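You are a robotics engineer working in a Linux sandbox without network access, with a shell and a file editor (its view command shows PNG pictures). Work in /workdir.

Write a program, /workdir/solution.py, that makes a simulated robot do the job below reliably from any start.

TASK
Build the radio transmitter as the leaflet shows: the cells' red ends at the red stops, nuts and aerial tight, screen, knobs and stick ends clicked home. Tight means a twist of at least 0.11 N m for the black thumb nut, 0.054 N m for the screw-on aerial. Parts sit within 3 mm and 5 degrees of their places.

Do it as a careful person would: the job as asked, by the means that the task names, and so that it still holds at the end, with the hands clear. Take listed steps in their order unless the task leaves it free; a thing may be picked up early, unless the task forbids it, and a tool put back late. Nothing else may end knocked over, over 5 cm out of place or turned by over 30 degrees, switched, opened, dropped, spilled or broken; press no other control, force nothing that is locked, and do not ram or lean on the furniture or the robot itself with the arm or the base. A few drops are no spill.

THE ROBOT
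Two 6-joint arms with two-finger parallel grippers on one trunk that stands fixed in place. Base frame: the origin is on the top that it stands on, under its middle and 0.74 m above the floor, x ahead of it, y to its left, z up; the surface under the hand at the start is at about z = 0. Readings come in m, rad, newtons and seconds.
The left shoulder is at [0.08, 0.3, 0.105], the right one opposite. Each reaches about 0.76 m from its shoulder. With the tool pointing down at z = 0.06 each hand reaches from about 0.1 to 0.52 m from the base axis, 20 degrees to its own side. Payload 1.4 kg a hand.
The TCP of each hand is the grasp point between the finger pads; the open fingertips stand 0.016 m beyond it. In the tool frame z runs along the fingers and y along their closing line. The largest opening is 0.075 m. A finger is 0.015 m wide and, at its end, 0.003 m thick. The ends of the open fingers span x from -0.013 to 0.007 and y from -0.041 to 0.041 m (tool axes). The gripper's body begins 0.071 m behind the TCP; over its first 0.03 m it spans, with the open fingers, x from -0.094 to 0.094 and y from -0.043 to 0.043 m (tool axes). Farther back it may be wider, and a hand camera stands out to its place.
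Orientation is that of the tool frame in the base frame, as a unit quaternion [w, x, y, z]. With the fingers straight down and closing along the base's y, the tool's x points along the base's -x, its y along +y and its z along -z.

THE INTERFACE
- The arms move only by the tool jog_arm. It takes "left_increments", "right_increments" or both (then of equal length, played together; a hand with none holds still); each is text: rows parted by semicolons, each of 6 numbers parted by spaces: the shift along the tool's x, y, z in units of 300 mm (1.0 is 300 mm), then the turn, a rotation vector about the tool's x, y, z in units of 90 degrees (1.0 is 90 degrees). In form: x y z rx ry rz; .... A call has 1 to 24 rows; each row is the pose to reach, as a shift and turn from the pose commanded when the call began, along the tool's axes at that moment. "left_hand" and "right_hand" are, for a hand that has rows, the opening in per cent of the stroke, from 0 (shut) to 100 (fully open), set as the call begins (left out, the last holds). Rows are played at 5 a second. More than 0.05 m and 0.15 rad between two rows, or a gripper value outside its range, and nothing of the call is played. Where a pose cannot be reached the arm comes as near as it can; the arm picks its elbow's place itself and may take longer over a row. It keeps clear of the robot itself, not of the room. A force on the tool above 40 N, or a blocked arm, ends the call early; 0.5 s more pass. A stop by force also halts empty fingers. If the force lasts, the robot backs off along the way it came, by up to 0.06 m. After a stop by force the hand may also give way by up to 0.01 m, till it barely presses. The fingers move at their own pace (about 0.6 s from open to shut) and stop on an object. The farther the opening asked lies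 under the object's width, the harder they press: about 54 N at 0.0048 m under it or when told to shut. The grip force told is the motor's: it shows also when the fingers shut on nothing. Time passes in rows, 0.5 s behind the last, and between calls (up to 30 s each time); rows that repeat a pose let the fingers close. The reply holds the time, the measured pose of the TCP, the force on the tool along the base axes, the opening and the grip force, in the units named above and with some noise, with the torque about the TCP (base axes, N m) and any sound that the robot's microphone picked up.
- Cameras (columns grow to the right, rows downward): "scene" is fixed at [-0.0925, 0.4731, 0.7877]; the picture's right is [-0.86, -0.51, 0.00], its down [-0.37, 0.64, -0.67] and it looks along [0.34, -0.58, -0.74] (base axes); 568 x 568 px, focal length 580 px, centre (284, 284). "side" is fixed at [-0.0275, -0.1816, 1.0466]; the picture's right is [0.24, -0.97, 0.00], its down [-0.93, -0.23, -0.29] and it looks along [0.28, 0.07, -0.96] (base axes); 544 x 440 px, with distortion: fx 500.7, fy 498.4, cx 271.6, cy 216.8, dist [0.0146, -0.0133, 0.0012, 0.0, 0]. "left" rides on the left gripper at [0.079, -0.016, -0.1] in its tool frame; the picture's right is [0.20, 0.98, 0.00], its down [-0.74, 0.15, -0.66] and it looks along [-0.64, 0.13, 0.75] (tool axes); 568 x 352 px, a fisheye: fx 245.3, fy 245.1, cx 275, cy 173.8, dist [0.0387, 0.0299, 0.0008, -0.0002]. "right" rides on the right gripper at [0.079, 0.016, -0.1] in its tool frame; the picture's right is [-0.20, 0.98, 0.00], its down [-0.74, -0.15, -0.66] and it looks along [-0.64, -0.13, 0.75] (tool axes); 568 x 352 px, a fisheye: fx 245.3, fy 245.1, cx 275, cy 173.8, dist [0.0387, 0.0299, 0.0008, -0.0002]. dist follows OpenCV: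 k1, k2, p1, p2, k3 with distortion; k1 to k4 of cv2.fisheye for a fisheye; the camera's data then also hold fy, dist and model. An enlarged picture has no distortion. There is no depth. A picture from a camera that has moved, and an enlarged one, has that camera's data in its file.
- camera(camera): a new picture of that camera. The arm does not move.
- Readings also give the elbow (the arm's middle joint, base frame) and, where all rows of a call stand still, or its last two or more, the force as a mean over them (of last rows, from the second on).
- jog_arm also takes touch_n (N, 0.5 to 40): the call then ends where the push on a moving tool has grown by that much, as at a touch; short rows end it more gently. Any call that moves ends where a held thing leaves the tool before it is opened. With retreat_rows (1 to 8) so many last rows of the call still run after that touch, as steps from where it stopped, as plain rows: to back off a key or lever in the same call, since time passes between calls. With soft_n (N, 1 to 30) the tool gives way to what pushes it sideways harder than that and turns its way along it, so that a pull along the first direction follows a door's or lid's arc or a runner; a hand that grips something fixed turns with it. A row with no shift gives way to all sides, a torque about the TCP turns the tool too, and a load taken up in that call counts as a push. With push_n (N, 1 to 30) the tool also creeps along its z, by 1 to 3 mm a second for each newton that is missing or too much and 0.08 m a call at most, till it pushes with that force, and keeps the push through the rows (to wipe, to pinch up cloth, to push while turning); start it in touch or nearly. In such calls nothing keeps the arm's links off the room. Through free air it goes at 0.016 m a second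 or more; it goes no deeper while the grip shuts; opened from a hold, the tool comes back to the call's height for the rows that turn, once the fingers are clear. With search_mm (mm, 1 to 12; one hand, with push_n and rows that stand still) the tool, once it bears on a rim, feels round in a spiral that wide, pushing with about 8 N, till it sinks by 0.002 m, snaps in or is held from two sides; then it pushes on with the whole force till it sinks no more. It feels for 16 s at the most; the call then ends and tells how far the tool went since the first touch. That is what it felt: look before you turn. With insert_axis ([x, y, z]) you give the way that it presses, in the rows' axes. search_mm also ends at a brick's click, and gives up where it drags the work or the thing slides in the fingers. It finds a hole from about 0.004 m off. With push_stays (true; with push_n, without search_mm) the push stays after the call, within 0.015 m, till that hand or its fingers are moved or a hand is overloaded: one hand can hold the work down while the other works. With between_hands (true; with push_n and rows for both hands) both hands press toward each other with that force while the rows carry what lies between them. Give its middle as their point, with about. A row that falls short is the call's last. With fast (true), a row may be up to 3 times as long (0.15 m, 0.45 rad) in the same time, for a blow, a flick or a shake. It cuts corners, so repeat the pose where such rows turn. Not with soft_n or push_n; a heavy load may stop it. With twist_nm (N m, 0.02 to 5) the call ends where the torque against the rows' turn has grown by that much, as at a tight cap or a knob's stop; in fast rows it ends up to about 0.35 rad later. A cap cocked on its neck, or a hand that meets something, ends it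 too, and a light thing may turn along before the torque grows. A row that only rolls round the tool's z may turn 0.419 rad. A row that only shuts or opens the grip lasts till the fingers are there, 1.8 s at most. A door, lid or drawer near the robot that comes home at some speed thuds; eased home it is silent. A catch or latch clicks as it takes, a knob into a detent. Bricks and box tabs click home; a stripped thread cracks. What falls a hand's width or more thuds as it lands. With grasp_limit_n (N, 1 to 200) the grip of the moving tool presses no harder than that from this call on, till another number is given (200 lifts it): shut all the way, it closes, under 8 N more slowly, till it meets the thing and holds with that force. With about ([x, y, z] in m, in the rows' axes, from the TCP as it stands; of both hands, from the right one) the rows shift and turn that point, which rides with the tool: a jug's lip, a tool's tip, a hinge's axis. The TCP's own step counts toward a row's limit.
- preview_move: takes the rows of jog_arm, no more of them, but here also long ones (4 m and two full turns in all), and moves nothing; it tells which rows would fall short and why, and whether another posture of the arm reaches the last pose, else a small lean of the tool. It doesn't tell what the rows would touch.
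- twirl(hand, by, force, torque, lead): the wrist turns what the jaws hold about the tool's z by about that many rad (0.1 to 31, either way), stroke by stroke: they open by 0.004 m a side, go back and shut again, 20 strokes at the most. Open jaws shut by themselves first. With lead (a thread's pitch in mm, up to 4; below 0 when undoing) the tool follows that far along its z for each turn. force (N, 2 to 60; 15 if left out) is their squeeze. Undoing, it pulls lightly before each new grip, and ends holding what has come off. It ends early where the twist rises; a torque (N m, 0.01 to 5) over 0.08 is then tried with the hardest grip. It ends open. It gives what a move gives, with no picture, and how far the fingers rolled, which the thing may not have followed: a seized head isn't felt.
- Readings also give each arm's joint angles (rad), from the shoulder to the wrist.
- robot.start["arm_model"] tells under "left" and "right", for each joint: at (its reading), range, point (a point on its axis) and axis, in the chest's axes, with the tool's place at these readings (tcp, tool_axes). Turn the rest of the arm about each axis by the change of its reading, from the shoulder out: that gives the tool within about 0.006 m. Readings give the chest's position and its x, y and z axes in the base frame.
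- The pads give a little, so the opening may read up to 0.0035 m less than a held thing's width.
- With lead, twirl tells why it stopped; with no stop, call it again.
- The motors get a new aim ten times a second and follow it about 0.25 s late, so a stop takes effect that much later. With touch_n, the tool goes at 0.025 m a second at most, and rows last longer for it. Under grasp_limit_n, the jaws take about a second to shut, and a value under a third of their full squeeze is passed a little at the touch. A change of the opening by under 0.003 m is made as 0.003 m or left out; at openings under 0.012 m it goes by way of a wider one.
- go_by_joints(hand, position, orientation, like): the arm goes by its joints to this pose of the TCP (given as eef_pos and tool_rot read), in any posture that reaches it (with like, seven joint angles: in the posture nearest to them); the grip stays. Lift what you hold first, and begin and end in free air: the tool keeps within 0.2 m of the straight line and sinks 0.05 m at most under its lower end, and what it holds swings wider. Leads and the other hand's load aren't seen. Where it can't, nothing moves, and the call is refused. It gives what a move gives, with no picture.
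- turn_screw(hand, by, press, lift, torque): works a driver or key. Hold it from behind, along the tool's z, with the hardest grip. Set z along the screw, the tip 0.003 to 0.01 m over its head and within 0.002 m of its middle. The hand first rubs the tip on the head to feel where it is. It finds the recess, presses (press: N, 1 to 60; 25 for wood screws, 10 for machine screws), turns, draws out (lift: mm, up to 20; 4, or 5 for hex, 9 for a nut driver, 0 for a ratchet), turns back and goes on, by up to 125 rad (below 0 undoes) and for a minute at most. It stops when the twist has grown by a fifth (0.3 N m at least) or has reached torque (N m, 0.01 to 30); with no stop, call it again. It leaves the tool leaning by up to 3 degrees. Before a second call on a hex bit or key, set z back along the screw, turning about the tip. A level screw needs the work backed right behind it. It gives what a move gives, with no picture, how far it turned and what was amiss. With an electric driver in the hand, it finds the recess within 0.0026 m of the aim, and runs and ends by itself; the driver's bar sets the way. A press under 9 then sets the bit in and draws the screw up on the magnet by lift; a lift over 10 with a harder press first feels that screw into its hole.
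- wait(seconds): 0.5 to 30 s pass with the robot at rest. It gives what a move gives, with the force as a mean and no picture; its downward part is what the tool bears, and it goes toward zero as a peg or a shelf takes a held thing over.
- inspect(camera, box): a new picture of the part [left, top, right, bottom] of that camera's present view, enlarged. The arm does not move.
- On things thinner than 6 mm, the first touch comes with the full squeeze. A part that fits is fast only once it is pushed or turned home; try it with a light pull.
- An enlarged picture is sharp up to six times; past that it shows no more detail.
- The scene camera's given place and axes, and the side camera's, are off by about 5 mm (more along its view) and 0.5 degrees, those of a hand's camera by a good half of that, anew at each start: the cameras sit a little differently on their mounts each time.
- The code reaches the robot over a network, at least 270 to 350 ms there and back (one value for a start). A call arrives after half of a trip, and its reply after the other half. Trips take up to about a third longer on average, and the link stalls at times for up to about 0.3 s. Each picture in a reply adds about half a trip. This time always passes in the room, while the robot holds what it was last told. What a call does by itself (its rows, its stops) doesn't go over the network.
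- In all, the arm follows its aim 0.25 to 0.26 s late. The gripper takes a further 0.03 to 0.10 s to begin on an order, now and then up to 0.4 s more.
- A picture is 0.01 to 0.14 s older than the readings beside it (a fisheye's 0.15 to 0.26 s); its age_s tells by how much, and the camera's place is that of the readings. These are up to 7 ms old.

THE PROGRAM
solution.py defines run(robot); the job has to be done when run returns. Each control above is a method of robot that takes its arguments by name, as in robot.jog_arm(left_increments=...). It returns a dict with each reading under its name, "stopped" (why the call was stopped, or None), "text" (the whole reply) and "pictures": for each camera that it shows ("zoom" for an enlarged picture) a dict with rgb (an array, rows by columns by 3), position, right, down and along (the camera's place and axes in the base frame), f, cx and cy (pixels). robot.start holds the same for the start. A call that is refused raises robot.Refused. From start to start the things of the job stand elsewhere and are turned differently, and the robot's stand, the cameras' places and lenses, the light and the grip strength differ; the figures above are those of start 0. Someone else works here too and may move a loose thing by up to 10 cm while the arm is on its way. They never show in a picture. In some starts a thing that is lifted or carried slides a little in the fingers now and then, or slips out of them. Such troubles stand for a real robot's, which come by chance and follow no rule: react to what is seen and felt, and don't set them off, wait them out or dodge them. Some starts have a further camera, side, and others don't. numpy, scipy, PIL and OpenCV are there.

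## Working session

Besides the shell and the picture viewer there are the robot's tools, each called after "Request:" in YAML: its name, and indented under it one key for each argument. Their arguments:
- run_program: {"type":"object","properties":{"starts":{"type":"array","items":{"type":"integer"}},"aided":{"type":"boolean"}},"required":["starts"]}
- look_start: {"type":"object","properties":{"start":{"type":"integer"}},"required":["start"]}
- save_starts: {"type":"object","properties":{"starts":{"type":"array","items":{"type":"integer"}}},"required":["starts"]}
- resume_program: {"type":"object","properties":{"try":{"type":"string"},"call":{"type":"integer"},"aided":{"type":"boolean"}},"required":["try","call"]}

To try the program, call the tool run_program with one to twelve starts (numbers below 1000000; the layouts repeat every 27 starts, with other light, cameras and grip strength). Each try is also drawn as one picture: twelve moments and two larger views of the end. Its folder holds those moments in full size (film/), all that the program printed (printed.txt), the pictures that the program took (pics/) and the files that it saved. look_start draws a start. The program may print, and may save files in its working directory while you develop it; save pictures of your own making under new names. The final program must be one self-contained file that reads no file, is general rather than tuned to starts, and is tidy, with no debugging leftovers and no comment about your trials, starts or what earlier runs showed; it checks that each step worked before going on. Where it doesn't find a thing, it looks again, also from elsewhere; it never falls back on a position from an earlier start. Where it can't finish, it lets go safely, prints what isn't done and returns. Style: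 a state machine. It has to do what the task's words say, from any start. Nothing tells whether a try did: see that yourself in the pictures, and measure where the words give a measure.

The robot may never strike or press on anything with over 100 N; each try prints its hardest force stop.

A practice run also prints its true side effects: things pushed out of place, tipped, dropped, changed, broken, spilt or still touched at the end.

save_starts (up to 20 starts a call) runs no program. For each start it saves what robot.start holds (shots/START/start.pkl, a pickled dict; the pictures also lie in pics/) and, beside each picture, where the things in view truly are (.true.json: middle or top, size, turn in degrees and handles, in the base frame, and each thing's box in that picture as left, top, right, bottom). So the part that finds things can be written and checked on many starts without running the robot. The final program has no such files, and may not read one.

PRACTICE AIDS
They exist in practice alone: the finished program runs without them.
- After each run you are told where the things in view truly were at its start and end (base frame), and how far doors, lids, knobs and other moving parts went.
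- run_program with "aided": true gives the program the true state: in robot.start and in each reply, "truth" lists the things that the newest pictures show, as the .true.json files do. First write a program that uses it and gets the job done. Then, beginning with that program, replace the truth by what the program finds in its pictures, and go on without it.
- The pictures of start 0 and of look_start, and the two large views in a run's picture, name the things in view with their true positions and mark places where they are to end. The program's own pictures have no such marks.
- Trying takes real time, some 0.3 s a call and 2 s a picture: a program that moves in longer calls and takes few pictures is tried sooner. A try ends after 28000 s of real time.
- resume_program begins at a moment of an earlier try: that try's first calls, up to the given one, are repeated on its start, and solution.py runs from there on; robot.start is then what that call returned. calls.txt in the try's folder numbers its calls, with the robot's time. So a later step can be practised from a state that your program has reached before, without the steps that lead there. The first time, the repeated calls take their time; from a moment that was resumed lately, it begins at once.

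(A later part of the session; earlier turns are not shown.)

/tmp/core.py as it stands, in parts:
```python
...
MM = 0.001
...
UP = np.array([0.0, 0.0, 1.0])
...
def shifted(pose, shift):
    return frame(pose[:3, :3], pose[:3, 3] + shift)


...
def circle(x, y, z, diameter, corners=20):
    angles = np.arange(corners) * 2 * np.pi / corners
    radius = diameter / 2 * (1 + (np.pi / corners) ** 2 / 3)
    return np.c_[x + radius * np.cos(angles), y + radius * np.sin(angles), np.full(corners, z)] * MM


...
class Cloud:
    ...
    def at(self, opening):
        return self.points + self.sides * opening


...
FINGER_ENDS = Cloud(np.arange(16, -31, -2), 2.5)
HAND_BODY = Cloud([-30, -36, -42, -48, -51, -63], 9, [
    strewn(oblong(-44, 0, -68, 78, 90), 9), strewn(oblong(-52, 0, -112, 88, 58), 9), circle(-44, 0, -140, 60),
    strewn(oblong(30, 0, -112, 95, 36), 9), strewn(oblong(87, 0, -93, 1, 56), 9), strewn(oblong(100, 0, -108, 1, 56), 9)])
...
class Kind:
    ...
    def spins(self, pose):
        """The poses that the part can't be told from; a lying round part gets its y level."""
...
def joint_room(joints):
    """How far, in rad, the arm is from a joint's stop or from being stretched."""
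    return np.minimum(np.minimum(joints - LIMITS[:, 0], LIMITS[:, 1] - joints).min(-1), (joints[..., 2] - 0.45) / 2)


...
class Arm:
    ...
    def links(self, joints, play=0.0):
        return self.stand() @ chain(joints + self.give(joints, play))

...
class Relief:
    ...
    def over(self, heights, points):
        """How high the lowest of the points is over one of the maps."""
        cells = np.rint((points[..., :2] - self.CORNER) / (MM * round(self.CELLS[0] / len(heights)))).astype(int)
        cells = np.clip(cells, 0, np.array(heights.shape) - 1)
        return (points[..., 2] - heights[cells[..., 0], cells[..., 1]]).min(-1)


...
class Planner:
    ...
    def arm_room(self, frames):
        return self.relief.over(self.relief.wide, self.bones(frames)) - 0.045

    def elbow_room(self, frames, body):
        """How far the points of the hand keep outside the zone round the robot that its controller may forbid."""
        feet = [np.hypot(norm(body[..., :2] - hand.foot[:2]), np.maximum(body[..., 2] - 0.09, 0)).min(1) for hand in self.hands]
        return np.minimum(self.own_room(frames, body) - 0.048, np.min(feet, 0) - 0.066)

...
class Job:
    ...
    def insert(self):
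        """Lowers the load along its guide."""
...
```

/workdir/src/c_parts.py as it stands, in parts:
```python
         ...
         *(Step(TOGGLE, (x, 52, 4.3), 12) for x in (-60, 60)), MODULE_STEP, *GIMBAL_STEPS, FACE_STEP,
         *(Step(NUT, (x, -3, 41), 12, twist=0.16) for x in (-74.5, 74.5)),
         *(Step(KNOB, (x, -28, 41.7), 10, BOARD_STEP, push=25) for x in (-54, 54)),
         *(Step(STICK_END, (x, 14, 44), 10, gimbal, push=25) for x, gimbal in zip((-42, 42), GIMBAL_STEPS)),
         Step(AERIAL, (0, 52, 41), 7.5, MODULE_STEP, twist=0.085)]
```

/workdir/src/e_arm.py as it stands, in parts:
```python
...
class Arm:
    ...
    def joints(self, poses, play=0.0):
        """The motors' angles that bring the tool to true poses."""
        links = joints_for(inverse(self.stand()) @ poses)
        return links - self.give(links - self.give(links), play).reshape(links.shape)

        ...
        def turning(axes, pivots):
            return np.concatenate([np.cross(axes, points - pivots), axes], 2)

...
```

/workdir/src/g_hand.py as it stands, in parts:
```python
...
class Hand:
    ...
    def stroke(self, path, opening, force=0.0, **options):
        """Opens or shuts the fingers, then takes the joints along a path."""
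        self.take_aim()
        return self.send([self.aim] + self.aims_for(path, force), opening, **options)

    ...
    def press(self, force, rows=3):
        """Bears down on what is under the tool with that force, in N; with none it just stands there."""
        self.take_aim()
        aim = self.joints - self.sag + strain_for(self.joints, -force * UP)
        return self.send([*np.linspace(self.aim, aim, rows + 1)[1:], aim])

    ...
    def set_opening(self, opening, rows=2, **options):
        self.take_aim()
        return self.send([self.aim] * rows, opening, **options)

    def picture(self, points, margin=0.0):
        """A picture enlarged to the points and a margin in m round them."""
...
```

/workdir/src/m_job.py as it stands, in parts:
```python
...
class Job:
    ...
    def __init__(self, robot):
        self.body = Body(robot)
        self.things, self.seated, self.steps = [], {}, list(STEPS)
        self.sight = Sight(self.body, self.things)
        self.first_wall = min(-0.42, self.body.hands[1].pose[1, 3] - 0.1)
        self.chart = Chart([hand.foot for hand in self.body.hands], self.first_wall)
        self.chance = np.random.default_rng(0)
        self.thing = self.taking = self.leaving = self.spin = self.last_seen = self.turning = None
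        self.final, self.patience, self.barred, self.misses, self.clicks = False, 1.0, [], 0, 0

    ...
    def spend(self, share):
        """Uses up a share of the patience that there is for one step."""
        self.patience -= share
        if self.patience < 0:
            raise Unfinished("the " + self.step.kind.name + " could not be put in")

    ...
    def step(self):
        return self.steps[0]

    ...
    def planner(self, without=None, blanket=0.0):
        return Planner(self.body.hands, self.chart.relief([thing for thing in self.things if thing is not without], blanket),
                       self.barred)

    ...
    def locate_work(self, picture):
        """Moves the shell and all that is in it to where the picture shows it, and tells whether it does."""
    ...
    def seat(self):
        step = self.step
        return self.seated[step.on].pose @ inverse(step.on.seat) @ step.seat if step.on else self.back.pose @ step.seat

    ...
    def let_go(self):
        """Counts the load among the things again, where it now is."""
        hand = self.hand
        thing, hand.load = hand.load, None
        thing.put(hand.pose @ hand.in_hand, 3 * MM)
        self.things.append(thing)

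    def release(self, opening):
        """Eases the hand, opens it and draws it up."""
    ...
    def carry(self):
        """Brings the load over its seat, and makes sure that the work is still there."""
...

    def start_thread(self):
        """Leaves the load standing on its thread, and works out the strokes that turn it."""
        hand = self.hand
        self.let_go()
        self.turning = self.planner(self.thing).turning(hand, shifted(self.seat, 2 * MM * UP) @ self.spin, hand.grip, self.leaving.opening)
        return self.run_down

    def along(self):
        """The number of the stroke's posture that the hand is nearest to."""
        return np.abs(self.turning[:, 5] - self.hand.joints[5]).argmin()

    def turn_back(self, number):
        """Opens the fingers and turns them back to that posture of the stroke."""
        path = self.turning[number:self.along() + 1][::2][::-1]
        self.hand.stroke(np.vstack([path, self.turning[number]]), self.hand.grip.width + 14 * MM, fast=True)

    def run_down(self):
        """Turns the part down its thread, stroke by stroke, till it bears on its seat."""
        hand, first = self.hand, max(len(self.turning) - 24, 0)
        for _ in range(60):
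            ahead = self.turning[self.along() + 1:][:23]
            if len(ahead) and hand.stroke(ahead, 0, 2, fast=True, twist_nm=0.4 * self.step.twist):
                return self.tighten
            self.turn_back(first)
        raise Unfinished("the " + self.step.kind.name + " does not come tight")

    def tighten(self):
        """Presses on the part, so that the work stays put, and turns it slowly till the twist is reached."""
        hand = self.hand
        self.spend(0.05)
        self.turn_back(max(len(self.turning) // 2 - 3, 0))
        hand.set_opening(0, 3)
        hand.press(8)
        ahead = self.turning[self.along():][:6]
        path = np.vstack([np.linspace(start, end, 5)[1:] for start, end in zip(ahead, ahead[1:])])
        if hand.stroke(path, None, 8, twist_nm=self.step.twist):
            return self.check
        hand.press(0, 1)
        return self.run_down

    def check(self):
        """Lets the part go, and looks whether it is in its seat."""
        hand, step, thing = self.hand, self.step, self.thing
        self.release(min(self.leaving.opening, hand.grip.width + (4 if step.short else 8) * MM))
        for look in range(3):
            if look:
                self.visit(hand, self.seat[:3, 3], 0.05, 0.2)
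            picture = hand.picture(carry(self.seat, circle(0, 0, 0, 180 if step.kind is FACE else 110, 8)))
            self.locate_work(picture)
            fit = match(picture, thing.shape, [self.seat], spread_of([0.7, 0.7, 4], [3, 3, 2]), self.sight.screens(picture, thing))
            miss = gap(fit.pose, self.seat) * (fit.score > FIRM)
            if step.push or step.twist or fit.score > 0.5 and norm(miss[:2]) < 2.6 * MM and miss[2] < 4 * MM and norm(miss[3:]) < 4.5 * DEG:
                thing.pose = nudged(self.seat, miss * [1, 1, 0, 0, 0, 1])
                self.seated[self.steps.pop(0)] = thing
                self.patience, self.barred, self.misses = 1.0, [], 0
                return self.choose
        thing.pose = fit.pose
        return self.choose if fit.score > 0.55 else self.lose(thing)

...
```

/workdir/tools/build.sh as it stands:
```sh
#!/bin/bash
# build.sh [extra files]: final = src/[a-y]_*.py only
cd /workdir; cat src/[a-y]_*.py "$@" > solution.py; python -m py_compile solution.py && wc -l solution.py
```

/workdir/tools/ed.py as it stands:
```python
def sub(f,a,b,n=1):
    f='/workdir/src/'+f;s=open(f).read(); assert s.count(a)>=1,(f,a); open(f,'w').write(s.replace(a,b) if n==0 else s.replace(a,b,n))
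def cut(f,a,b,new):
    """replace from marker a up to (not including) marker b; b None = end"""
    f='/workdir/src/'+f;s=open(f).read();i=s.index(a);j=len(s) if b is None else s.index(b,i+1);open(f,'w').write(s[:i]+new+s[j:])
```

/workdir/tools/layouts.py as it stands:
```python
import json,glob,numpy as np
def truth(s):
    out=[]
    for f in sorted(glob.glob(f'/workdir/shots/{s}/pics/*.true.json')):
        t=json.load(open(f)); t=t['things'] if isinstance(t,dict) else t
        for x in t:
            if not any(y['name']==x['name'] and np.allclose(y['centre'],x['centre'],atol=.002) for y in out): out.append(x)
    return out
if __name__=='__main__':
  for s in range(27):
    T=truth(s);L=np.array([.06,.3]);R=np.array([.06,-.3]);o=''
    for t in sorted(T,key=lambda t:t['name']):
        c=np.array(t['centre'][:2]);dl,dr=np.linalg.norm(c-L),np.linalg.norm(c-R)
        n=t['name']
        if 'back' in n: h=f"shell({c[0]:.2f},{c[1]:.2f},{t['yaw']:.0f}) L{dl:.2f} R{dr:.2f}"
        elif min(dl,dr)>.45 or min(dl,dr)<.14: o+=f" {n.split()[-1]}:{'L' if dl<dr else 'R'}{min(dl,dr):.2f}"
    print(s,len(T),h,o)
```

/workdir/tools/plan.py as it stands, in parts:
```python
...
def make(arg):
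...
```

```bash
cd /workdir; rm -f resume.txt; cat src/f_world.py src/i_look.py; cat tools/fakeall.sh; ls tools
```

```text
# ---------------------------------------------------------------- what stands on the table

class Thing:
    """A loose thing. doubt is how far, in m, it may be from its pose; spot numbers it for the calibration."""

    def __init__(self, kind, pose, doubt):
        self.kind, self.shape, self.pose, self.doubt, self.spot = kind, kind.shape, pose, doubt, None

    @property
    def middle(self):
        return carry(self.pose, self.shape.middle)

    @property
    def rested(self):
        """Its pose as the table or the tray gives it, free of the small errors of a sighting."""
        if self.kind is CELL and self.middle[2] > 11 * MM or carry(self.pose, self.shape.corners)[:, 2].min() > 3 * MM:
            return self.pose
        pose, rest = max(itertools.product(self.kind.spins(self.pose), self.kind.stances),
                         key=lambda pair: pair[0][2, :3] @ pair[1][2, :3])
        tilt = np.cross(pose[:3, :3] @ rest[2, :3], UP)
        return shifted(self.kind.resting(rot(tilt) @ pose[:3, :3]), self.middle * [1, 1, 0])

    def put(self, pose, doubt):
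        self.pose, self.doubt, self.spot = pose, doubt, None


def disc(radius):
    steps = np.arange(-int(radius), int(radius) + 1)
    return (np.hypot(*np.meshgrid(steps, steps)) <= radius).astype(np.uint8)


class Relief:
    """The heights over the table in cells of 1 mm, and widened copies of them for bulkier parts of the arms."""

    CORNER, CELLS, TALL = np.array([-0.4, -1.0]), (1240, 1900), 1.0

    def __init__(self, room, feet, things):
        heights = np.zeros(self.CELLS, np.float32)
        hulls = [carry(thing.pose, solid.corners) for thing in things for solid in thing.shape.solids]
        for corners in sorted(hulls, key=lambda hull: hull[:, 2].max()):
            self.draw(heights, corners)
        heights = np.maximum(heights, room)
        self.wide = cv2.dilate(cv2.dilate(heights, np.ones((9, 9)))[::8, ::8], disc(5))
        self.exact = heights = np.maximum(heights, feet)
        self.fine = cv2.dilate(heights, disc(1.5))
        self.coarse = cv2.dilate(cv2.dilate(heights, np.ones((3, 3)))[::2, ::2], disc(3))

    @classmethod
    def draw(cls, heights, corners):
        cells = np.rint((corners[:, 1::-1] - cls.CORNER[::-1]) / MM * 16).astype(np.int32)
        cv2.fillConvexPoly(heights, cv2.convexHull(cells), float(corners[:, 2].max()), shift=4)

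    def over(self, heights, points):
        """How high the lowest of the points is over one of the maps."""
        cells = np.rint((points[..., :2] - self.CORNER) / (MM * round(self.CELLS[0] / len(heights)))).astype(int)
        cells = np.clip(cells, 0, np.array(heights.shape) - 1)
        return (points[..., 2] - heights[cells[..., 0], cells[..., 1]]).min(-1)


def opened(mask, radius):
    return cv2.morphologyEx(mask.astype(np.uint8), cv2.MORPH_OPEN, disc(max(radius, 1))) > 0


def widened(mask, radius):
    return cv2.dilate(mask.astype(np.uint8), disc(radius)) > 0


class Chart:
    """What is known of the table and the room round it, in cells of 4 mm."""

    PITCH, UNSEEN, FRONT = 4 * MM, 70 * MM, 0.47

    def __init__(self, feet, wall):
        self.post, self.plates = np.zeros((2,) + Relief.CELLS, np.float32)
        Relief.draw(self.post, circle(0, 0, 65, 108))
        Relief.draw(self.post, oblong(-150, 0, 1000, 350, 60))
        for x, y, _ in np.array(feet) / MM:
            Relief.draw(self.plates, oblong(x, y, 2, 73, 201, 6))
            Relief.draw(self.plates, circle(x, y, 150, 84))
        self.fixed = (self.post + self.plates)[::4, ::4] > 0
        self.x, self.y = np.indices(self.fixed.shape) * self.PITCH + Relief.CORNER[:, None, None]
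        self.points = np.stack([self.x, self.y, 0 * self.x], 2)
        reach = np.min([norm(self.points[..., :2] - foot[:2]) for foot in feet], 0)
        self.bench = (self.x > 0) & (self.y < 0.63) & (reach < 0.58) & ~self.fixed
        self.bare, self.explained, self.wall = np.zeros_like(self.fixed), np.zeros_like(self.fixed), wall
        self.update([])

    def cell(self, point):
        return tuple(np.clip(np.rint((point[:2] - Relief.CORNER) / self.PITCH), 0, np.array(self.x.shape) - 1).astype(int))

    def add(self, picture, table, shown):
        """Notes where a picture shows the table, and gives the cells of which it shows the whole surroundings."""
        pixels = picture.project(self.points)
        inside = picture.holds(pixels) & (unit(picture.pose[:3, 3] - self.points)[..., 2] > 0.4)
        u, v = np.moveaxis(np.clip(np.rint(pixels), 0, picture.size - 1).astype(int), 2, 0)
        self.bare |= opened(inside & table[v, u], 2)
        return ~widened(~(inside & shown[v, u] | self.fixed), 6)

    def around(self, point, radius):
        return self.bench & (norm(self.points[..., :2] - point[:2]) < radius)

    def update(self, things):
        """Takes what is neither bare nor explained for a foreign thing, for a wall, or for the leaflet that leans away."""
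        covered = np.zeros(Relief.CELLS, np.float32)
        for thing in things:
            Relief.draw(covered, carry(thing.pose, thing.shape.corners))
        self.explained |= covered[::4, ::4] > 0
        unknown = ~(self.bare | self.fixed | self.explained)
        wide = widened(opened(unknown, 11), 3) & unknown
        self.wall = min([self.wall, *self.y[0, self.bare.sum(0) > 25] + 0.01])
        self.walled = wide & ((self.x > self.FRONT) | (self.y < self.wall))
        self.open = self.bench & widened(~self.walled, 9)
        self.puzzling = opened(unknown & self.bench & ~self.walled & ~widened(self.explained, 2), 1)
        foot = np.maximum.accumulate(np.where(self.walled, 0, self.x), 0)
        foreign = wide | opened(unknown, 2) & ~widened(self.explained, 10)
        heights = np.where(self.walled, np.minimum(0.02 + 4 * (self.x - foot), 0.3), foreign * self.UNSEEN)
        heights[(self.y < self.wall) | wide & (self.x > 0.68)] = Relief.TALL
        self.room = np.maximum(np.kron(heights.astype(np.float32), np.ones((4, 4), np.float32)), self.post)

    def relief(self, things, blanket=0.0):
        return Relief(np.maximum(self.room, np.float32(blanket)), self.plates, things)


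# ---------------------------------------------------------------- measuring things with the hands' cameras

FINGER_RIMS = Shape([finger_outline(-1), finger_outline(1), block(-44, 0, -82, -68, 76, 90, "dark", lines=False)], 0.4)
FIRM = 0.42


def looking_postures():
    """Joint angles, spread by chance, that hold the tool over the table and pointing more or less down."""
    joints = np.random.default_rng(0).uniform([-1.9, -0.55, 0.6, -0.3, -0.9, -1.95], [1.9, 1.1, 2.6, 1.43, 0.9, 1.95], (120000, 6))
    tools = np.vstack([chain(rows)[6] for rows in np.split(joints, 12)])
    return joints[(tools[:, 2, 2] < -0.35) & (np.abs(tools[:, 2, 3] - 0.09) < 0.12)]


POSTURES = looking_postures()
POSTURE_TOOLS, POSTURE_ARMS = chain(POSTURES)[6], chain(POSTURES)[1, :, :3] @ [0, 0, 0.08, 1]


def spread_of(shifts, turns, axes=None):
    """The covariance of a pose from spreads in mm and degrees along the axes of a pose."""
    turn = np.eye(6) if axes is None else both_axes(axes)
    return turn @ np.diag(np.r_[np.array(shifts) * MM, np.array(turns) * DEG] ** 2) @ turn.T


def about(covariance, lever):
    """The covariance of a pose, taken at a point that lies a lever from its origin."""
    move = np.eye(6)
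    move[:3, 3:] = np.cross(lever, np.eye(3))
    return move @ covariance @ move.T


def resting_spread(kind, pose, shift, swing):
    """The covariance of a thing that rests on the table, or on the tray if it is a cell."""
    height, tilt = (3, 8) if kind is CELL else (0.3, 0.15) if abs(pose[2, 2]) > 0.9 else (0.7, 2.5)
    return spread_of([shift / MM, shift / MM, height], [tilt, tilt, swing / DEG])


def trim_camera(hand):
    """Finds where the camera sits on the hand from the open fingers, and tells whether they showed well."""
    picture = hand.picture(carry(hand.pose, FINGER_RIMS.points[FINGER_RIMS.points[:, 2] > -0.012] * [1, 1.3, 1]))
    tones_of(picture)
    picture.pose = hand.arm.mount
    start, _ = slide(picture, FINGER_RIMS, np.eye(4), 40)
    fit = Fit(picture, FINGER_RIMS, start, spread_of([3, 3, 3], [0.3, 0.3, 0.4]), reaches=(8, 6, 4, 2, 2))
    if fit.score > 0.7:
        hand.arm.mount = inverse(fit.pose) @ hand.arm.mount
    return fit.score > 0.7


def swung(pose, point, angle):
    """The pose turned about the upright through a point of its own."""
    pivot = carry(pose, point)
    return frame(rot_z(angle), pivot) @ shifted(pose, -pivot)


def by_grooves(picture, pose):
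    """The pose of a lying stick end, turned end for end if its grooves show on the half that should be smooth."""
    angles = heading(carry(inverse(pose), picture.pose[:3, 3])) + np.linspace(-0.9, 0.9, 25)
    arcs = np.array([np.c_[6.4 * np.cos(angles), 6.4 * np.sin(angles), 0 * angles + z] for z in (3, 5, 7, 14, 16, 18)]) * MM
    tones = picture.sample(picture.tones, picture.project(carry(pose, arcs))).mean(2)
    smooth, grooved = np.abs(np.diff(tones, 2)).reshape(2, -1).mean(1)
    return pose if grooved > smooth else swung(pose, STICK_END.shape.middle, np.pi)


def matches(picture, shape, poses, covariance, screens, keep=2):
    """The fits of a shape from the most promising of the poses, where it is expected to be about at the first."""
    eye = picture.pose[:3, 3]
    reach = 3 * picture.focal[0] / norm(carry(poses[0], shape.middle) - eye) * np.linalg.eigvalsh(covariance[:3, :3])[-1] ** 0.5
    starts = []
    for pose in poses:
        start, worth = slide(picture, shape, pose, int(np.clip(reach, 6, 110)), screens)
        middle, moved = carry(pose, shape.middle), carry(start, shape.middle)
        if covariance[2, 2] < 0.3 * covariance[0, 0] and moved[2] < eye[2] - 0.3 * norm(moved - eye):
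            start = shifted(start, (moved - eye) * (middle[2] - moved[2]) / (moved[2] - eye[2]))
        starts.append((worth, start))
    starts = [start for _, start in sorted(starts, key=lambda pair: -pair[0])[:keep]]
    fits = [Fit(picture, shape, start, covariance, screens, (12, 8, 5, 3, 2) if reach > 30 else (6, 4, 2)) for start in starts]
    return fits + [Fit(picture, shape, poses[0], covariance, screens, (8, 5, 3, 2))] if reach < 30 else fits


def match(*arguments):
    return max(matches(*arguments), key=lambda fit: fit.score)


class Sight:
    """Measures the things on the table and in the hands, and keeps the arms calibrated by what it sees."""

    def __init__(self, body, things):
        self.body, self.things = body, things
        self.calibration = Calibration([hand.arm for hand in body.hands])

    def screens(self, picture, thing):
        """What may hide a part of the thing."""
        others = [other for other in self.things if other.pose is not thing.pose and norm(other.middle - thing.middle) < 0.2]
        hand = picture.hand
        held = [(hand.load.shape.solids, picture.tool @ hand.in_hand)] if hand.load else []
        return picture.fingers + held + [(other.shape.solids, other.pose) for other in others]

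    def sway(self, hand, joints, point):
        """The covariance that the doubt about the place of a hand's camera, or of a fixed one, adds to a pose at that point."""
        return 4 * self.calibration.doubt_at(hand.arm, joints, point) if hand else spread_of([8] * 3, [0.5] * 3)

    def locate(self, picture, thing):
        """Moves the thing to where the picture shows it, and gives the fit; None if it doesn't show."""
        kind, upright = thing.kind, abs(thing.pose[2, 2]) > 0.7
        swing = min(thing.doubt / (0.6 * kind.size), 0.35)
        covariance = resting_spread(kind, thing.pose, thing.doubt, swing) + self.sway(picture.hand, picture.joints, thing.pose[:3, 3])
        step = 5 * MM / kind.size
        yaws = sorted(np.arange(-int(2 * swing / step), int(2 * swing / step) + 1) * step, key=abs)
        poses = [swung(thing.pose, thing.shape.middle, yaw) for yaw in (yaws if kind.turns or not upright else [0])]
        screens = self.screens(picture, thing)
        fit = match(picture, thing.shape, poses, covariance, screens)
        if kind is STICK_END and not upright:
            fit = Fit(picture, thing.shape, by_grooves(picture, fit.pose), covariance, screens, (6, 4, 2, 2))
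        if fit.score < FIRM or kind in (BACK, FACE) and (fit.score < 0.5 or fit.count < 60):
            return None
        thing.pose, thing.doubt = fit.pose, 1.5 * MM
        if kind in (BACK, FACE) and abs(thing.pose[2, 3]) < 8 * MM + 3 * covariance[2, 2] ** 0.5 and fit.score > 0.6:
            self.learn(picture, thing, fit)
        return fit

    def refine(self, picture, thing, shifts, turns):
        """The fit of a part that sits in the work with little play, given in mm and degrees."""
        return Fit(picture, thing.shape, thing.pose, spread_of(shifts, turns), self.screens(picture, thing), (8, 5, 3, 2))

    def learn(self, picture, thing, fit):
        if thing.spot is None:
            thing.spot = self.calibration.new_spot(fit.pose)
        ray = unit(fit.pose[:3, 3] - picture.pose[:3, 3])
        covariance = np.linalg.inv(fit.weight + 1e-3 * np.eye(6)) / 2 + spread_of([0.2] * 3, [0.06] * 3)
        covariance[:3, :3] += np.outer(ray, ray) * (0.2 * MM) ** 2
        axes, seen = both_axes(picture.pose), inverse(picture.pose) @ fit.pose
        self.calibration.add(picture.hand.arm, picture.joints, picture.play, thing.spot, seen, axes.T @ covariance @ axes)
        self.calibration.solve(4)
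        self.renew(picture)
        thing.pose = picture.pose @ seen

    @staticmethod
    def renew(picture):
        """Gives a picture the pose that the present calibration tells."""
        arm = picture.hand.arm
        tool = arm.links(picture.joints, picture.play)[6, 0]
        picture.fingers = [(solids, tool @ inverse(picture.tool) @ place) for solids, place in picture.fingers]
        picture.tool, picture.pose = tool, tool @ arm.camera()

    def weigh_load(self, picture, slack=1.0):
        """Measures how the load sits between the fingers, and tells whether it is still there."""
        hand, tool = picture.hand, picture.tool
        expected, shape = tool @ hand.anchor, hand.load.shape
        lever = expected[:3, 3] - carry(tool, [0, 0, 12 * MM])
        snug = about(spread_of([0.8 * slack, 0.3, 0.5 * slack], [0.7, 1.5 * slack, 0.7], tool), lever)
        loose = about(spread_of([2.5, 0.3, 4], [1, 12, 1], tool), lever)
        fit = Fit(picture, shape, expected, snug, picture.fingers, (6, 4, 2, 2))
        miss = gap(fit.pose, expected)
        if fit.score < 0.6 or miss @ np.linalg.solve(snug, miss) > 16:
            pivot = tool @ frame(None, [0, 0, 12 * MM])
            poses = [pivot @ frame(rot_y(swing * DEG)) @ inverse(pivot) @ expected for swing in (0, -6, 6, -13, 13, -22, 22)]
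            best = match(picture, shape, poses, loose, picture.fingers, 4)
            if best.score > max(fit.score + 0.05, FIRM):
                fit, hand.anchor = best, inverse(tool) @ best.pose
        if fit.score < 0.8 * FIRM:
            return False
        hand.in_hand = inverse(tool) @ fit.pose
        return True

    def views(self, hand, planner, point, span, distance, margin=0.02):
        """Clear postures in which the hand's camera shows the span round a point from about that distance, and their costs."""
        cameras = POSTURE_TOOLS @ hand.arm.camera()
        eyes = cameras[:, :3, 3] + hand.foot
        costs = 4 * np.abs(np.log(norm(eyes - point) / distance)) + 3 * np.abs(unit(eyes - point)[:, 2] - 0.93)
        near = np.flatnonzero(costs < 2)
        targets = point + np.vstack([circle(0, 0, 0, 2 * span / MM, 10), circle(0, 0, 0, span / MM, 6), np.zeros((3, 3))])
        rays = targets - eyes[near, None]
        hand.lens.pose = hand.eye
        free = np.ones(hand.lens.size[::-1], np.uint8)
        for solids, place in hand.fingers():
            blot(hand.lens, free, solids, place, 3, 0)
        free[int(0.8 * len(free)):] = 0
        hand.lens.pose = np.eye(4)
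        pixels = hand.lens.project(rays @ cameras[near, :3, :3])
        u, v = np.moveaxis(np.clip(pixels, 0, hand.lens.size - 1).astype(int), 2, 0)
        shown = hand.lens.holds(pixels, 8) & (free[v, u] > 0)
        for bone in (hand.foot * [1, 1, 0.4], hand.foot, POSTURE_ARMS[near] + hand.foot):
            shown &= norm(np.cross(unit(rays), (bone - eyes[near])[:, None])) > 0.055
        costs = costs[near] + 5 * (1 - shown.mean(1)) + 0.1 * np.abs(POSTURES[near] - hand.joints).sum(1)
        best = np.argsort(costs)[:120]
        best = best[planner.leeway(hand, POSTURES[near[best]], hand.opening, margin) >= 0] if len(best) else best
        return POSTURES[near[best]], costs[best]

    def gain(self, hand, joints, point):
        """How much a sighting of the point from there would tell about the arm."""
        doubt = self.calibration.doubt_at(hand.arm, joints, point)
        return np.linalg.slogdet(np.eye(6) + np.linalg.solve(spread_of([0.4] * 3, [0.12] * 3), doubt))[1]
cd /workdir; export OMP_NUM_THREADS=1 OPENBLAS_NUM_THREADS=1
rm -rf /tmp/fake; for s in "$@"; do echo $s; done | xargs -P2 -I{} sh -c 'echo {} $(timeout 200 python tools/fake.py {} | tail -n 3) plans $(grep -c " plan " /tmp/fake/{}/log.txt) $(tail -n1 /tmp/fake/{}/log.txt)'
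acc.py
armfit.py
armfit2.py
build.sh
cal0.py
ed.py
fake.py
fakeall.sh
findtest.py
fingerfit.py
fixedtest.py
layouts.py
lib.py
mo.py
mont.py
obs2.py
offline.py
partfit.py
plan.py
pt.py
rect.py
refit.py
refit2.py
selffit.py
servo_show.py
shellfit.py
shellfit2.py
shellfit3.py
tiles.py
```

```bash
cd /workdir; bash tools/fakeall.sh 2 12 4 9; for s in 2 12; do grep -n "plan thumb\|Not done" /tmp/fake/$s/log.txt | head -5 | cut -c1-220; done; cat tools/plan.py
```

```text
12 plans 0
2 plans 0
4 plans 0
9 plans 0
"""plan.py layout|checkpoint ... : walks through the steps with the planner alone"""
import sys,os,pickle,time,types
sys.path.insert(0,'/tmp');sys.path.insert(0,'/workdir/tools')
from core import *
from layouts import truth
np.set_printoptions(precision=2,suppress=True,linewidth=200)
KINDS={k.name:k for k in list(globals().values()) if isinstance(k,Kind)}
def make(arg):
    n=int(arg) if arg.isdigit() else int(arg.split('start')[1].split('/')[0])%27
    j=Job(types.SimpleNamespace(start=pickle.load(open(f'/workdir/shots/{n}/start.pkl','rb'))));c=j.chart
    for h in j.body.hands: h.joints=np.array([.1*h.side,-.1,1.6,1.4,0,0])
    if not arg.isdigit():
        ck=pickle.load(open(arg,'rb'))
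        for h,a in zip(j.body.hands,ck['arms']): h.arm.mount,h.arm.errors=a[:2]
        j.things+=[Thing(KINDS[a],b,d) for a,b,d,_ in ck['things']];j.steps[:]=[STEPS[i] for i in ck['steps']];j.seated.update({STEPS[s]:j.things[t] for s,t in ck['seated'].items()})
        c.bare,c.explained=(np.unpackbits(x)[:c.x.size].reshape(c.x.shape)>0 for x in ck['chart'][:2]);c.wall=ck['chart'][2];c.update(j.things);return j
    T=j.things
    for t in truth(n):
        m=t['name'];k=[v for w,v in(('back',BACK),('face',FACE),('board',BOARD),('screen',SCREEN),('cell',CELL),('toggle',TOGGLE),('module',MODULE),('red',RED_GIMBAL),('blue',BLUE_GIMBAL),('nut',NUT),('knob',KNOB),('stick end',STICK_END)) if w in m][0]
        T.append(Thing(k,frame(rot_z(t['yaw']*DEG)@rot_y(np.pi/2),t['centre']) if k is CELL else frame(rot_z(t['yaw']*DEG),t['centre'][:2]+[0])@k.stances[k is STICK_END],.004))
    rng=np.random.default_rng(n);WALL=min([t.middle[1]-.11 for t in T]+[-.43]);FOOT=max([t.middle[0]+t.kind.size*.4+.02 for t in T if abs(t.middle[1])<.2]+[.5])
    for k in KINDS:
        while k is not TRAY and sum(t.kind is k for t in T)<k.count:
            p=rng.uniform([.1,WALL+.08],[.46,.1]);t=Thing(k,frame(rot_z(rng.uniform(0,7)),[*p,0])@k.stances[k in(STICK_END,AERIAL)],.004)
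            if all(norm(t.middle-o.middle)>.03+(o.kind.size+k.size)*.45 for o in T) and .12<norm(p-[.06,-.3])<.5: T.append(t)
    c.bare=(c.y>WALL)&(c.x>-.05)&(c.x<.72)&~((c.x>FOOT)&(abs(c.y)<.17));c.update(T);return j
def walk(j,verbose=False):
    out,hops,slow=[],0,0
    for step in list(j.steps):
        if not j.loose(step.kind): out.append('MISSING '+step.kind.name);j.steps.pop(0);continue
        j.thing=t=min(j.loose(step.kind),key=lambda t:norm(t.middle-j.back.middle));at=t.middle;trail=[]
        for hop in range(6):
            t0=time.process_time();P=j.planner(t);goals=j.goals(P);a,b=P.transfer(t,goals);slow=max(slow,time.process_time()-t0)
            if a is None: out.append('%s@%s %s here%d seat%s'%(step.kind.name,t.middle[:2],'NOWAY' if goals else 'NOSEAT',len(P.stances(t.kind,t.kind.grips,t.rested,LIFT)),j.seat[:2,3]));break
            trail.append('%s%d%s(%.1f,%.1f)'%(a.hand.name[0],a.grip.lean,'r'*a.grip.rough,a.cost,b.cost))
            if b in goals.values(): break
            t.pose=b.part;hops+=1
        else: out.append('LOOP %s %s'%(step.kind.name,trail))
        if verbose or (a and max(a.cost,b.cost)>2): out.append('%s@%s %s'%(step.kind.name,at[:2],' '.join(trail)))
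        t.pose=j.seat;j.seated[j.steps.pop(0)]=t
    return 'hops %d slow %.1f'%(hops,slow),out
if __name__=='__main__':
    for arg in sys.argv[1:]:
        if arg!='-v': r=walk(make(arg),'-v' in sys.argv);print(arg.split('/')[-3:][0],r[0],*r[1],sep=' | ',flush=True)Traceback (most recent call last):
  File "/workdir/tools/fake.py", line 4, in <module>
    import solution as S
  File "/workdir/solution.py", line 2554, in <module>
    def _first(j, f=DEV['first']):
                    ~~~^^^^^^^^^
KeyError: 'first'
Traceback (most recent call last):
  File "/workdir/tools/fake.py", line 4, in <module>
    import solution as S
  File "/workdir/solution.py", line 2554, in <module>
    def _first(j, f=DEV['first']):
                    ~~~^^^^^^^^^
KeyError: 'first'
Traceback (most recent call last):
  File "/workdir/tools/fake.py", line 4, in <module>
    import solution as S
  File "/workdir/solution.py", line 2554, in <module>
    def _first(j, f=DEV['first']):
                    ~~~^^^^^^^^^
KeyError: 'first'
Traceback (most recent call last):
  File "/workdir/tools/fake.py", line 4, in <module>
    import solution as S
  File "/workdir/solution.py", line 2554, in <module>
    def _first(j, f=DEV['first']):
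                    ~~~^^^^^^^^^
KeyError: 'first'
```

```bash
cd /workdir; PYTHONPATH=tools python - <<'EOF'
from ed import *
cut('m_job.py','    def start_thread(self):','    def check(self):','''    def start_thread(self):
        """Leaves the load standing on its thread."""
        self.let_go()
        self.plan_strokes()
        self.turned = 0.0
        return self.run_down

    def plan_strokes(self):
        hand, part = self.hand, shifted(self.seat, 2 * MM * UP) @ self.spin
        self.turning = self.planner(self.thing).turning(hand, part, hand.grip, self.leaving.opening)

    def along(self):
        """The number of the stroke's posture that the hand is nearest to."""
        return np.abs(self.turning[:, 5] - self.hand.joints[5]).argmin()

    def turn_back(self, number):
        """Opens the fingers and turns them back to that posture of the stroke."""
        number = max(number, 0)
        path = self.turning[number:self.along() + 1][::2][::-1]
        self.hand.stroke(np.vstack([path, self.turning[number]]), self.hand.grip.width + 14 * MM, fast=True)

    def turn(self, path, force, twist):
        """Turns the part while bearing down on it, and tells whether it met that twist."""
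        before = self.hand.joints[5]
        stopped = self.hand.stroke(path, 0, force, twist_nm=twist)
        self.turned += self.hand.joints[5] - before
        return "torque" in (stopped or "")

    def run_down(self):
        """Turns the part down its thread, stroke by stroke, till it bears on its seat; one that never does is taken anew."""
        for _ in range(80):
            ahead = self.turning[self.along() + 1:][:23]
            if len(ahead) and self.turn(ahead, 3, 0.4 * self.step.twist):
                return self.tighten
            if self.turned > 60:
                break
            self.turn_back(len(self.turning) - 24)
        self.release(self.leaving.opening)
        self.spend(0.3)
        return self.choose

    def tighten(self):
        """Presses on the part, so that the work stays put, and turns it slowly till it has borne the twist twice running."""
        hand = self.hand
        self.spend(0.04)
        self.turn_back(len(self.turning) // 2 - 3)
        self.locate_work(hand.picture(carry(self.seat, circle(0, 0, 0, 110, 8))))
        self.plan_strokes()
        for _ in range(2):
            self.turn_back(len(self.turning) // 2 - 3)
            hand.set_opening(0, 3)
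            hand.press(8)
            ahead = self.turning[self.along():][:6]
            path = np.vstack([np.linspace(start, end, 5)[1:] for start, end in zip(ahead, ahead[1:])])
            if not self.turn(path, 8, self.step.twist):
                hand.press(0, 1)
                return self.run_down
        return self.check

''')
sub('m_job.py','self.final, self.patience, self.barred, self.misses, self.clicks = False, 1.0, [], 0, 0','self.final, self.patience, self.barred, self.misses, self.clicks, self.turned = False, 1.0, [], 0, 0, 0.0')
sub('c_parts.py','twist=0.16','twist=0.2')
sub('c_parts.py','twist=0.085','twist=0.12')
EOF
cat tools/fake.py
```

```text
"""a kinematic stand-in for the robot: no physics, blank pictures; vision is patched to agree"""
import sys,os,pickle,numpy as np
n=int(sys.argv[1]);sys.path.insert(0,'/workdir');sys.path.insert(0,'/workdir/tools');os.makedirs(f'/tmp/fake/{n}',exist_ok=True);os.chdir(f'/tmp/fake/{n}')
import solution as S
from solution import *
from layouts import truth
class Fake:
    class Refused(Exception): pass
    def __init__(s,n):
        s.start=pickle.load(open(f'/workdir/shots/{n}/start.pkl','rb'));s.start['truth']=truth(n);s.r=dict(s.start);s.r['text']='';s.r['stopped']=None
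    def jog_arm(s,**k):
        r=s.r=dict(s.r,stopped='torque' if 'twist_nm' in k and rng.random()<.6 else None,text='heard: snap' if DEV['state'][0]=='push' else '')
        for h in('left','right'):
            if h+'_increments' not in k: continue
            q=r[h+'_tool_rot'];A=S.frame(S.Rotation.from_quat(list(q[1:])+[q[0]]).as_matrix(),r[h+'_eef_pos']);P=A
            rows=k[h+'_increments'].split(';');assert len(rows)<=24
            for row in rows:
                v=np.array(row.split(),float);N=A@S.frame(S.rot(v[3:]*np.pi/2),v[:3]*.3);d=S.gap(N,P);P=N
                if S.norm(d[:3])>.05 or S.norm(d[3:])>(.45 if k.get('fast') else .15): raise s.Refused(str(d))
            q=S.Rotation.from_matrix(P[:3,:3]).as_quat();r[h+'_tool_rot']=[q[3],*q[:3]];r[h+'_eef_pos']=list(P[:3,3]);r['time_s']+=.2*len(rows)+.8
            if h+'_hand' in k: r[h+'_opening']=k[h+'_hand']*.00075 or S.DEV['job'].taking.grip.width-.001
        return r
    def preview_move(s,**k):
        j=S.DEV['job'];name=list(k)[0].split('_')[0];h=[x for x in j.body.hands if x.name==name][0];v=np.array(list(k.values())[0].split(';')[-1].split(),float)
        T=h.reading@S.frame(S.rot(v[3:]*np.pi/2),v[:3]*.3);fr=np.array([[shifted(f[0],h.foot)] for f in chain(joints_for(shifted(T,-h.foot)))])
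        room=j.planner().elbow_room(fr,carry(T,np.vstack([HAND_BODY.at(h.opening),FINGER_ENDS.at(h.opening)]))[None])[0]
        if room<-.003: S.note('BARRED',room)
        return {'text':'no clear posture' if room<-.003 else 'ok'}
    def go_by_joints(s,**k): return s.r
    def twirl(s,**k): s.r=dict(s.r,stopped='tight');return s.r
    def camera(s,camera): return s.start
    def inspect(s,camera,box):
        assert 0<=box[0]<box[2]<=568 and 0<=box[1]<box[3]<=352,box
        f=245*568/(box[2]-box[0]);c=np.array([box[0]+box[2],box[1]+box[3]])/2-[275,174]
        return {'pictures':{'zoom':dict(s.start['pictures'][camera],rgb=np.zeros((568,568,3),np.uint8),model=None,dist=None,f=f,fy=f,cx=284-c[0]*f/245,cy=284-c[1]*f/245)}}
def init(self,picture,shape,pose,*a,**k):
    self.picture,self.pose,self.score,self.count,self.weight,self.picture_pose=picture,pose,.8,100,np.diag([1e7]*3+[1e5]*3),picture.pose;picture.drawn[id(shape)]=shape,self
T=[]
for t in truth(n):
    m=t['name'];k=[v for w,v in(('back',BACK),('face',FACE),('board',BOARD),('screen',SCREEN),('cell',CELL),('toggle',TOGGLE),('module',MODULE),('red',RED_GIMBAL),('blue',BLUE_GIMBAL),('nut',NUT),('knob',KNOB),('stick end',STICK_END)) if w in m][0]
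    T.append(Thing(k,frame(rot_z(t['yaw']*DEG)@rot_y(np.pi/2),t['centre']) if k is CELL else frame(rot_z(t['yaw']*DEG),t['centre'][:2]+[0])@k.stances[k is STICK_END],.004))
rng=np.random.default_rng(n);WALL=min([t.middle[1]-.09 for t in T]+[-.43]);FOOT=max([t.middle[0]+t.kind.size*.4+.02 for t in T if abs(t.middle[1])<.2]+[.48])
for k in KINDS:
    while k is not TRAY and sum(t.kind is k for t in T)<k.count:
        p=rng.uniform([.1,WALL+.08],[.46,.1]);t=Thing(k,frame(rot_z(rng.uniform(0,7)),[*p,0])@k.stances[k in(STICK_END,AERIAL)],.004)
        if all(norm(t.middle-o.middle)>.03+(o.kind.size+k.size)*.45 for o in T) and .12<norm(p-[.06,-.3])<.5: T.append(t)
def tones(p):
    if not hasattr(p,'labels'):
        q=p.on_level(np.stack(np.meshgrid(*(np.arange(2,s,4) for s in p.size)),2),0);x,y=q[...,0],q[...,1]
        tab=(y>WALL)&(x>-.05)&(x<.72)&~((x>FOOT)&(abs(y)<.2));p.labels=np.where(robot_in(p)[1],0,cv2.resize(np.where(tab,1,9).astype(np.uint8),tuple(p.size),interpolation=0)).astype(np.uint8)
    return p.labels
S.Fit.__init__=init;S.slide=lambda picture,shape,pose,*a:(pose,1);S._flush=lambda:0;S.tones_of=tones;S.merit=lambda *a:.8
S.find=lambda pictures,kind,known,*a:[(.9,t) for t in T if t.kind is kind and t not in known]
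S.by_grooves=lambda p,x:x;S.lead_for=lambda x:0*x;S.strain_for=lambda q,f:0*q
S.run(Fake(n))
j=DEV['job']
if j.steps and j.thing:
    st=j.steps[0];P=j.planner(j.thing);k=st.kind;t=j.thing;seat=shifted(j.seat,st.short*UP)
    print('at',t.middle[:2].round(2),'z%.1f'%t.pose[2,2],'here',len(P.stances(k,k.grips,t.rested,LIFT)),'rough',k.rough_grips and len(P.stances(k,k.rough_grips,t.rested,LIFT)),'seat',seat[:2,3].round(2),
      [(h.name[0],g.lean) for h,g in P.stances(k,k.grips,seat,st.rise+.025,most_lean=DEG if st.push or st.twist else 25*DEG)],'spots',len(P.free_spots(k.size/2+.008,9)))
```

```bash
cd /workdir; bash tools/build.sh src/z_dev.py; bash tools/fakeall.sh 2 12 4 9; for s in 2 12; do grep -n "plan thumb\|Not done" /tmp/fake/$s/log.txt | head -5 | cut -c1-220; done
```

```text
2550 solution.py
12 Not done: thumb nut, thumb nut, knob, knob, stick end, stick end, aerial - the thumb nut could not be put in at [ 0.44 -0.22] z1.0 here 6 rough 4 seat [0.1 0.08] [] spots 9 plans 20 351 490.4 end real 19 cpu 20
2 Not done: thumb nut, thumb nut, knob, knob, stick end, stick end, aerial - the thumb nut could not be put in at [ 0.37 -0.33] z1.0 here 6 rough 2 seat [ 0.17 -0.1 ] [] spots 9 plans 24 393 529.6 end real 39 cpu 39
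4 Not done: cell, toggle, toggle, module, red gimbal, blue gimbal, face shell, thumb nut, thumb nut, knob, knob, stick end, stick end, aerial - the cell could not be put in at [ 0.14 -0.07] z-0.0 here 52 rough 36 seat [0.16 0.18] [] spots 9 plans 13 263 373.6 end real 43 cpu 44
9 Not done: face shell, thumb nut, thumb nut, knob, knob, stick end, stick end, aerial - the shell is nowhere to be seen at [0.43 0.3 ] z1.0 here 13 rough [] seat [0.38 0.09] [('l', 38), ('l', -20), ('l', -38), ('r', -38)] spots 9 plans 14 512 691.0 end real 27 cpu 28
411: 383  514.6 plan thumb nut [ 0.26 -0.29  0.01] 0 0.0s None
412: 383  514.6 plan thumb nut [ 0.37 -0.33  0.01] 0 0.0s None
415: 383  514.6 plan thumb nut [ 0.37 -0.33  0.01] 0 0.0s None
416: 383  514.6 plan thumb nut [ 0.26 -0.29  0.01] 0 0.0s None
421: 387  520.6 plan thumb nut [ 0.26 -0.29  0.01] 0 0.0s None
359: 338  471.6 plan thumb nut [ 0.3  -0.17  0.01] 0 0.0s None
360: 338  471.6 plan thumb nut [ 0.44 -0.22  0.01] 0 0.0s None
367: 346  483.0 plan thumb nut [ 0.44 -0.22  0.01] 0 0.0s None
368: 346  483.0 plan thumb nut [ 0.3  -0.17  0.01] 0 0.0s None
373: 350  488.2 plan thumb nut [ 0.3  -0.17  0.01] 0 0.0s None
```

```bash
cd /workdir; export OMP_NUM_THREADS=1 OPENBLAS_NUM_THREADS=1; cat src/[a-y]_*.py > /tmp/core.py; cat > /tmp/dbg.py <<'EOF'
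import sys,glob,os,shutil
sys.path.insert(0,'/workdir/tools')
from plan import *
for n in sys.argv[1:]:
    f=sorted(glob.glob(f'/tmp/fake/{n}/ck/*.pkl'))[-1]
    os.makedirs(f'/tmp/x_start{n}/ck',exist_ok=True);shutil.copy(f,f'/tmp/x_start{n}/ck/a.pkl')
    j=make(f'/tmp/x_start{n}/ck/a.pkl');st=j.step;k=st.kind;P=j.planner();seat=shifted(j.seat,st.short*UP)
    print(n,k.name,seat[:3,3],np.degrees(np.arccos(seat[2,2])))
    for h in j.body.hands:
      for g in k.grips:
        for part in k.spins(seat):
            tool=part@g.pose;lean=np.degrees(np.arccos(np.clip(-tool[2,2],-1,1)))
            if lean>(1.5 if st.twist or st.push else 26):continue
            q=h.arm.joints(np.array([tool,shifted(tool,(st.rise+.012)*UP)]));fr=h.arm.links(q[0]);op=g.width+.004
            body=carry(tool,HAND_BODY.at(op));ends=carry(tool,FINGER_ENDS.at(op));R=P.relief
            if joint_room(q).min()>-.05: print(h.name,g.lean,'jr %.2f'%joint_room(q).min(),q[0],'ends %.0f body %.0f coarse %.0f arm %.0f elbow %.0f'%tuple(1e3*x for x in(R.over(R.exact,ends),R.over(R.fine,body),R.over(R.coarse,body),P.arm_room(fr)[0],P.elbow_room(fr,np.vstack([body[::3],ends[::40]])[None])[0])))
EOF
python /tmp/dbg.py 2 12 4
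```

```text
2 thumb nut [ 0.17 -0.1   0.04] 2.19888562133663
12 thumb nut [0.1  0.08 0.04] 5.813351242283118
4 cell [0.16 0.18 0.02] 90.00000000000036
left 90 jr 0.42 [-0.76 -0.25  2.4   1.01  0.01 -0.34] ends -5 body 31 coarse 27 arm 115 elbow -5
left 70 jr 0.45 [-0.91 -0.63  2.6   0.88 -0.15 -0.47] ends 1 body -57 coarse -57 arm 93 elbow -27
left -70 jr -0.05 [-1.48 -0.93  2.79  1.11 -0.29  2.1 ] ends 1 body -97 coarse -97 arm 66 elbow -27
left 110 jr 0.24 [-0.68  0.12  2.19  1.19  0.1  -0.24] ends -8 body 5 coarse 5 arm 80 elbow 16
left 90 jr 0.42 [-0.75 -0.22  2.38  1.    0.01 -0.33] ends -3 body 31 coarse 31 arm 116 elbow -2
left 70 jr 0.46 [-0.89 -0.61  2.59  0.86 -0.15 -0.45] ends -2 body -47 coarse -57 arm 95 elbow -26
left 110 jr 0.24 [-0.67  0.14  2.16  1.19  0.1  -0.24] ends -7 body 5 coarse 5 arm 80 elbow 20
left 90 jr 0.41 [-0.77 -0.27  2.41  1.01  0.01 -0.35] ends -1 body 27 coarse -5 arm 114 elbow -8
left 70 jr 0.44 [-0.94 -0.66  2.61  0.9  -0.16 -0.49] ends 1 body -57 coarse -57 arm 91 elbow -27
left -70 jr 0.03 [-1.56 -0.93  2.79  1.14 -0.3   2.02] ends 1 body -97 coarse -97 arm 132 elbow -28
left 110 jr 0.24 [-0.69  0.1   2.21  1.19  0.1  -0.25] ends -7 body 14 coarse 4 arm 80 elbow 12
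left 90 jr 0.43 [-0.74 -0.19  2.36  0.99  0.01 -0.32] ends -3 body 31 coarse 31 arm 106 elbow 2
left 70 jr 0.47 [-0.87 -0.58  2.58  0.83 -0.14 -0.43] ends -4 body -47 coarse -57 arm 97 elbow -24
left 110 jr 0.23 [-0.67  0.17  2.13  1.2   0.09 -0.23] ends -10 body 16 coarse 4 arm 80 elbow 24
left 90 jr 0.40 [-0.78 -0.3   2.43  1.02  0.01 -0.36] ends 1 body 15 coarse -5 arm 113 elbow -10
left 70 jr 0.43 [-0.96 -0.69  2.62  0.92 -0.17 -0.52] ends -1 body -57 coarse -57 arm 88 elbow -28
left -70 jr 0.13 [-1.65 -0.94  2.79  1.18 -0.32  1.93] ends -1 body -97 coarse -97 arm 132 elbow -33
left 110 jr 0.24 [-0.69  0.07  2.24  1.18  0.1  -0.26] ends -6 body 13 coarse 1 arm 80 elbow 8
right 90 jr -0.02 [ 1.28  0.95  0.76  1.42 -0.02  1.7 ] ends -5 body 31 coarse 27 arm 122 elbow 8
right 110 jr 0.14 [ 1.16  0.92  0.93  1.29 -0.37  1.58] ends -8 body 5 coarse 5 arm 80 elbow 52
right -110 jr 0.03 [ 1.33  0.95  0.76  1.37 -0.36 -1.38] ends -8 body 24 coarse 21 arm 122 elbow 24
right 90 jr -0.01 [ 1.27  0.95  0.77  1.42 -0.02  1.68] ends -3 body 31 coarse 31 arm 122 elbow 13
right 110 jr 0.14 [ 1.15  0.92  0.92  1.3  -0.37  1.56] ends -7 body 5 coarse 5 arm 80 elbow 56
right -110 jr 0.03 [ 1.31  0.94  0.77  1.37 -0.36 -1.4 ] ends -6 body 26 coarse 24 arm 127 elbow 30
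right 90 jr -0.03 [ 1.29  0.96  0.75  1.43 -0.02  1.71] ends -1 body 27 coarse -5 arm 122 elbow 4
right 110 jr 0.15 [ 1.17  0.92  0.93  1.29 -0.37  1.59] ends -7 body 14 coarse 4 arm 80 elbow 47
right -110 jr 0.02 [ 1.34  0.95  0.75  1.37 -0.36 -1.37] ends 1 body 21 coarse 21 arm 111 elbow 19
right 90 jr -0.01 [ 1.25  0.94  0.79  1.41 -0.02  1.67] ends -3 body 31 coarse 31 arm 106 elbow 17
right 110 jr 0.13 [ 1.13  0.93  0.92  1.31 -0.37  1.55] ends -10 body 16 coarse 4 arm 80 elbow 62
right -110 jr 0.03 [ 1.3   0.94  0.78  1.37 -0.36 -1.41] ends -5 body 26 coarse 26 arm 127 elbow 35
right 90 jr -0.04 [ 1.3   0.97  0.74  1.44 -0.02  1.72] ends 1 body 15 coarse -5 arm 122 elbow 0
right 110 jr 0.16 [ 1.18  0.92  0.93  1.28 -0.37  1.61] ends -6 body 13 coarse 1 arm 80 elbow 42
right -110 jr 0.02 [ 1.35  0.96  0.73  1.38 -0.36 -1.36] ends 1 body 21 coarse 18 arm 111 elbow 13
```

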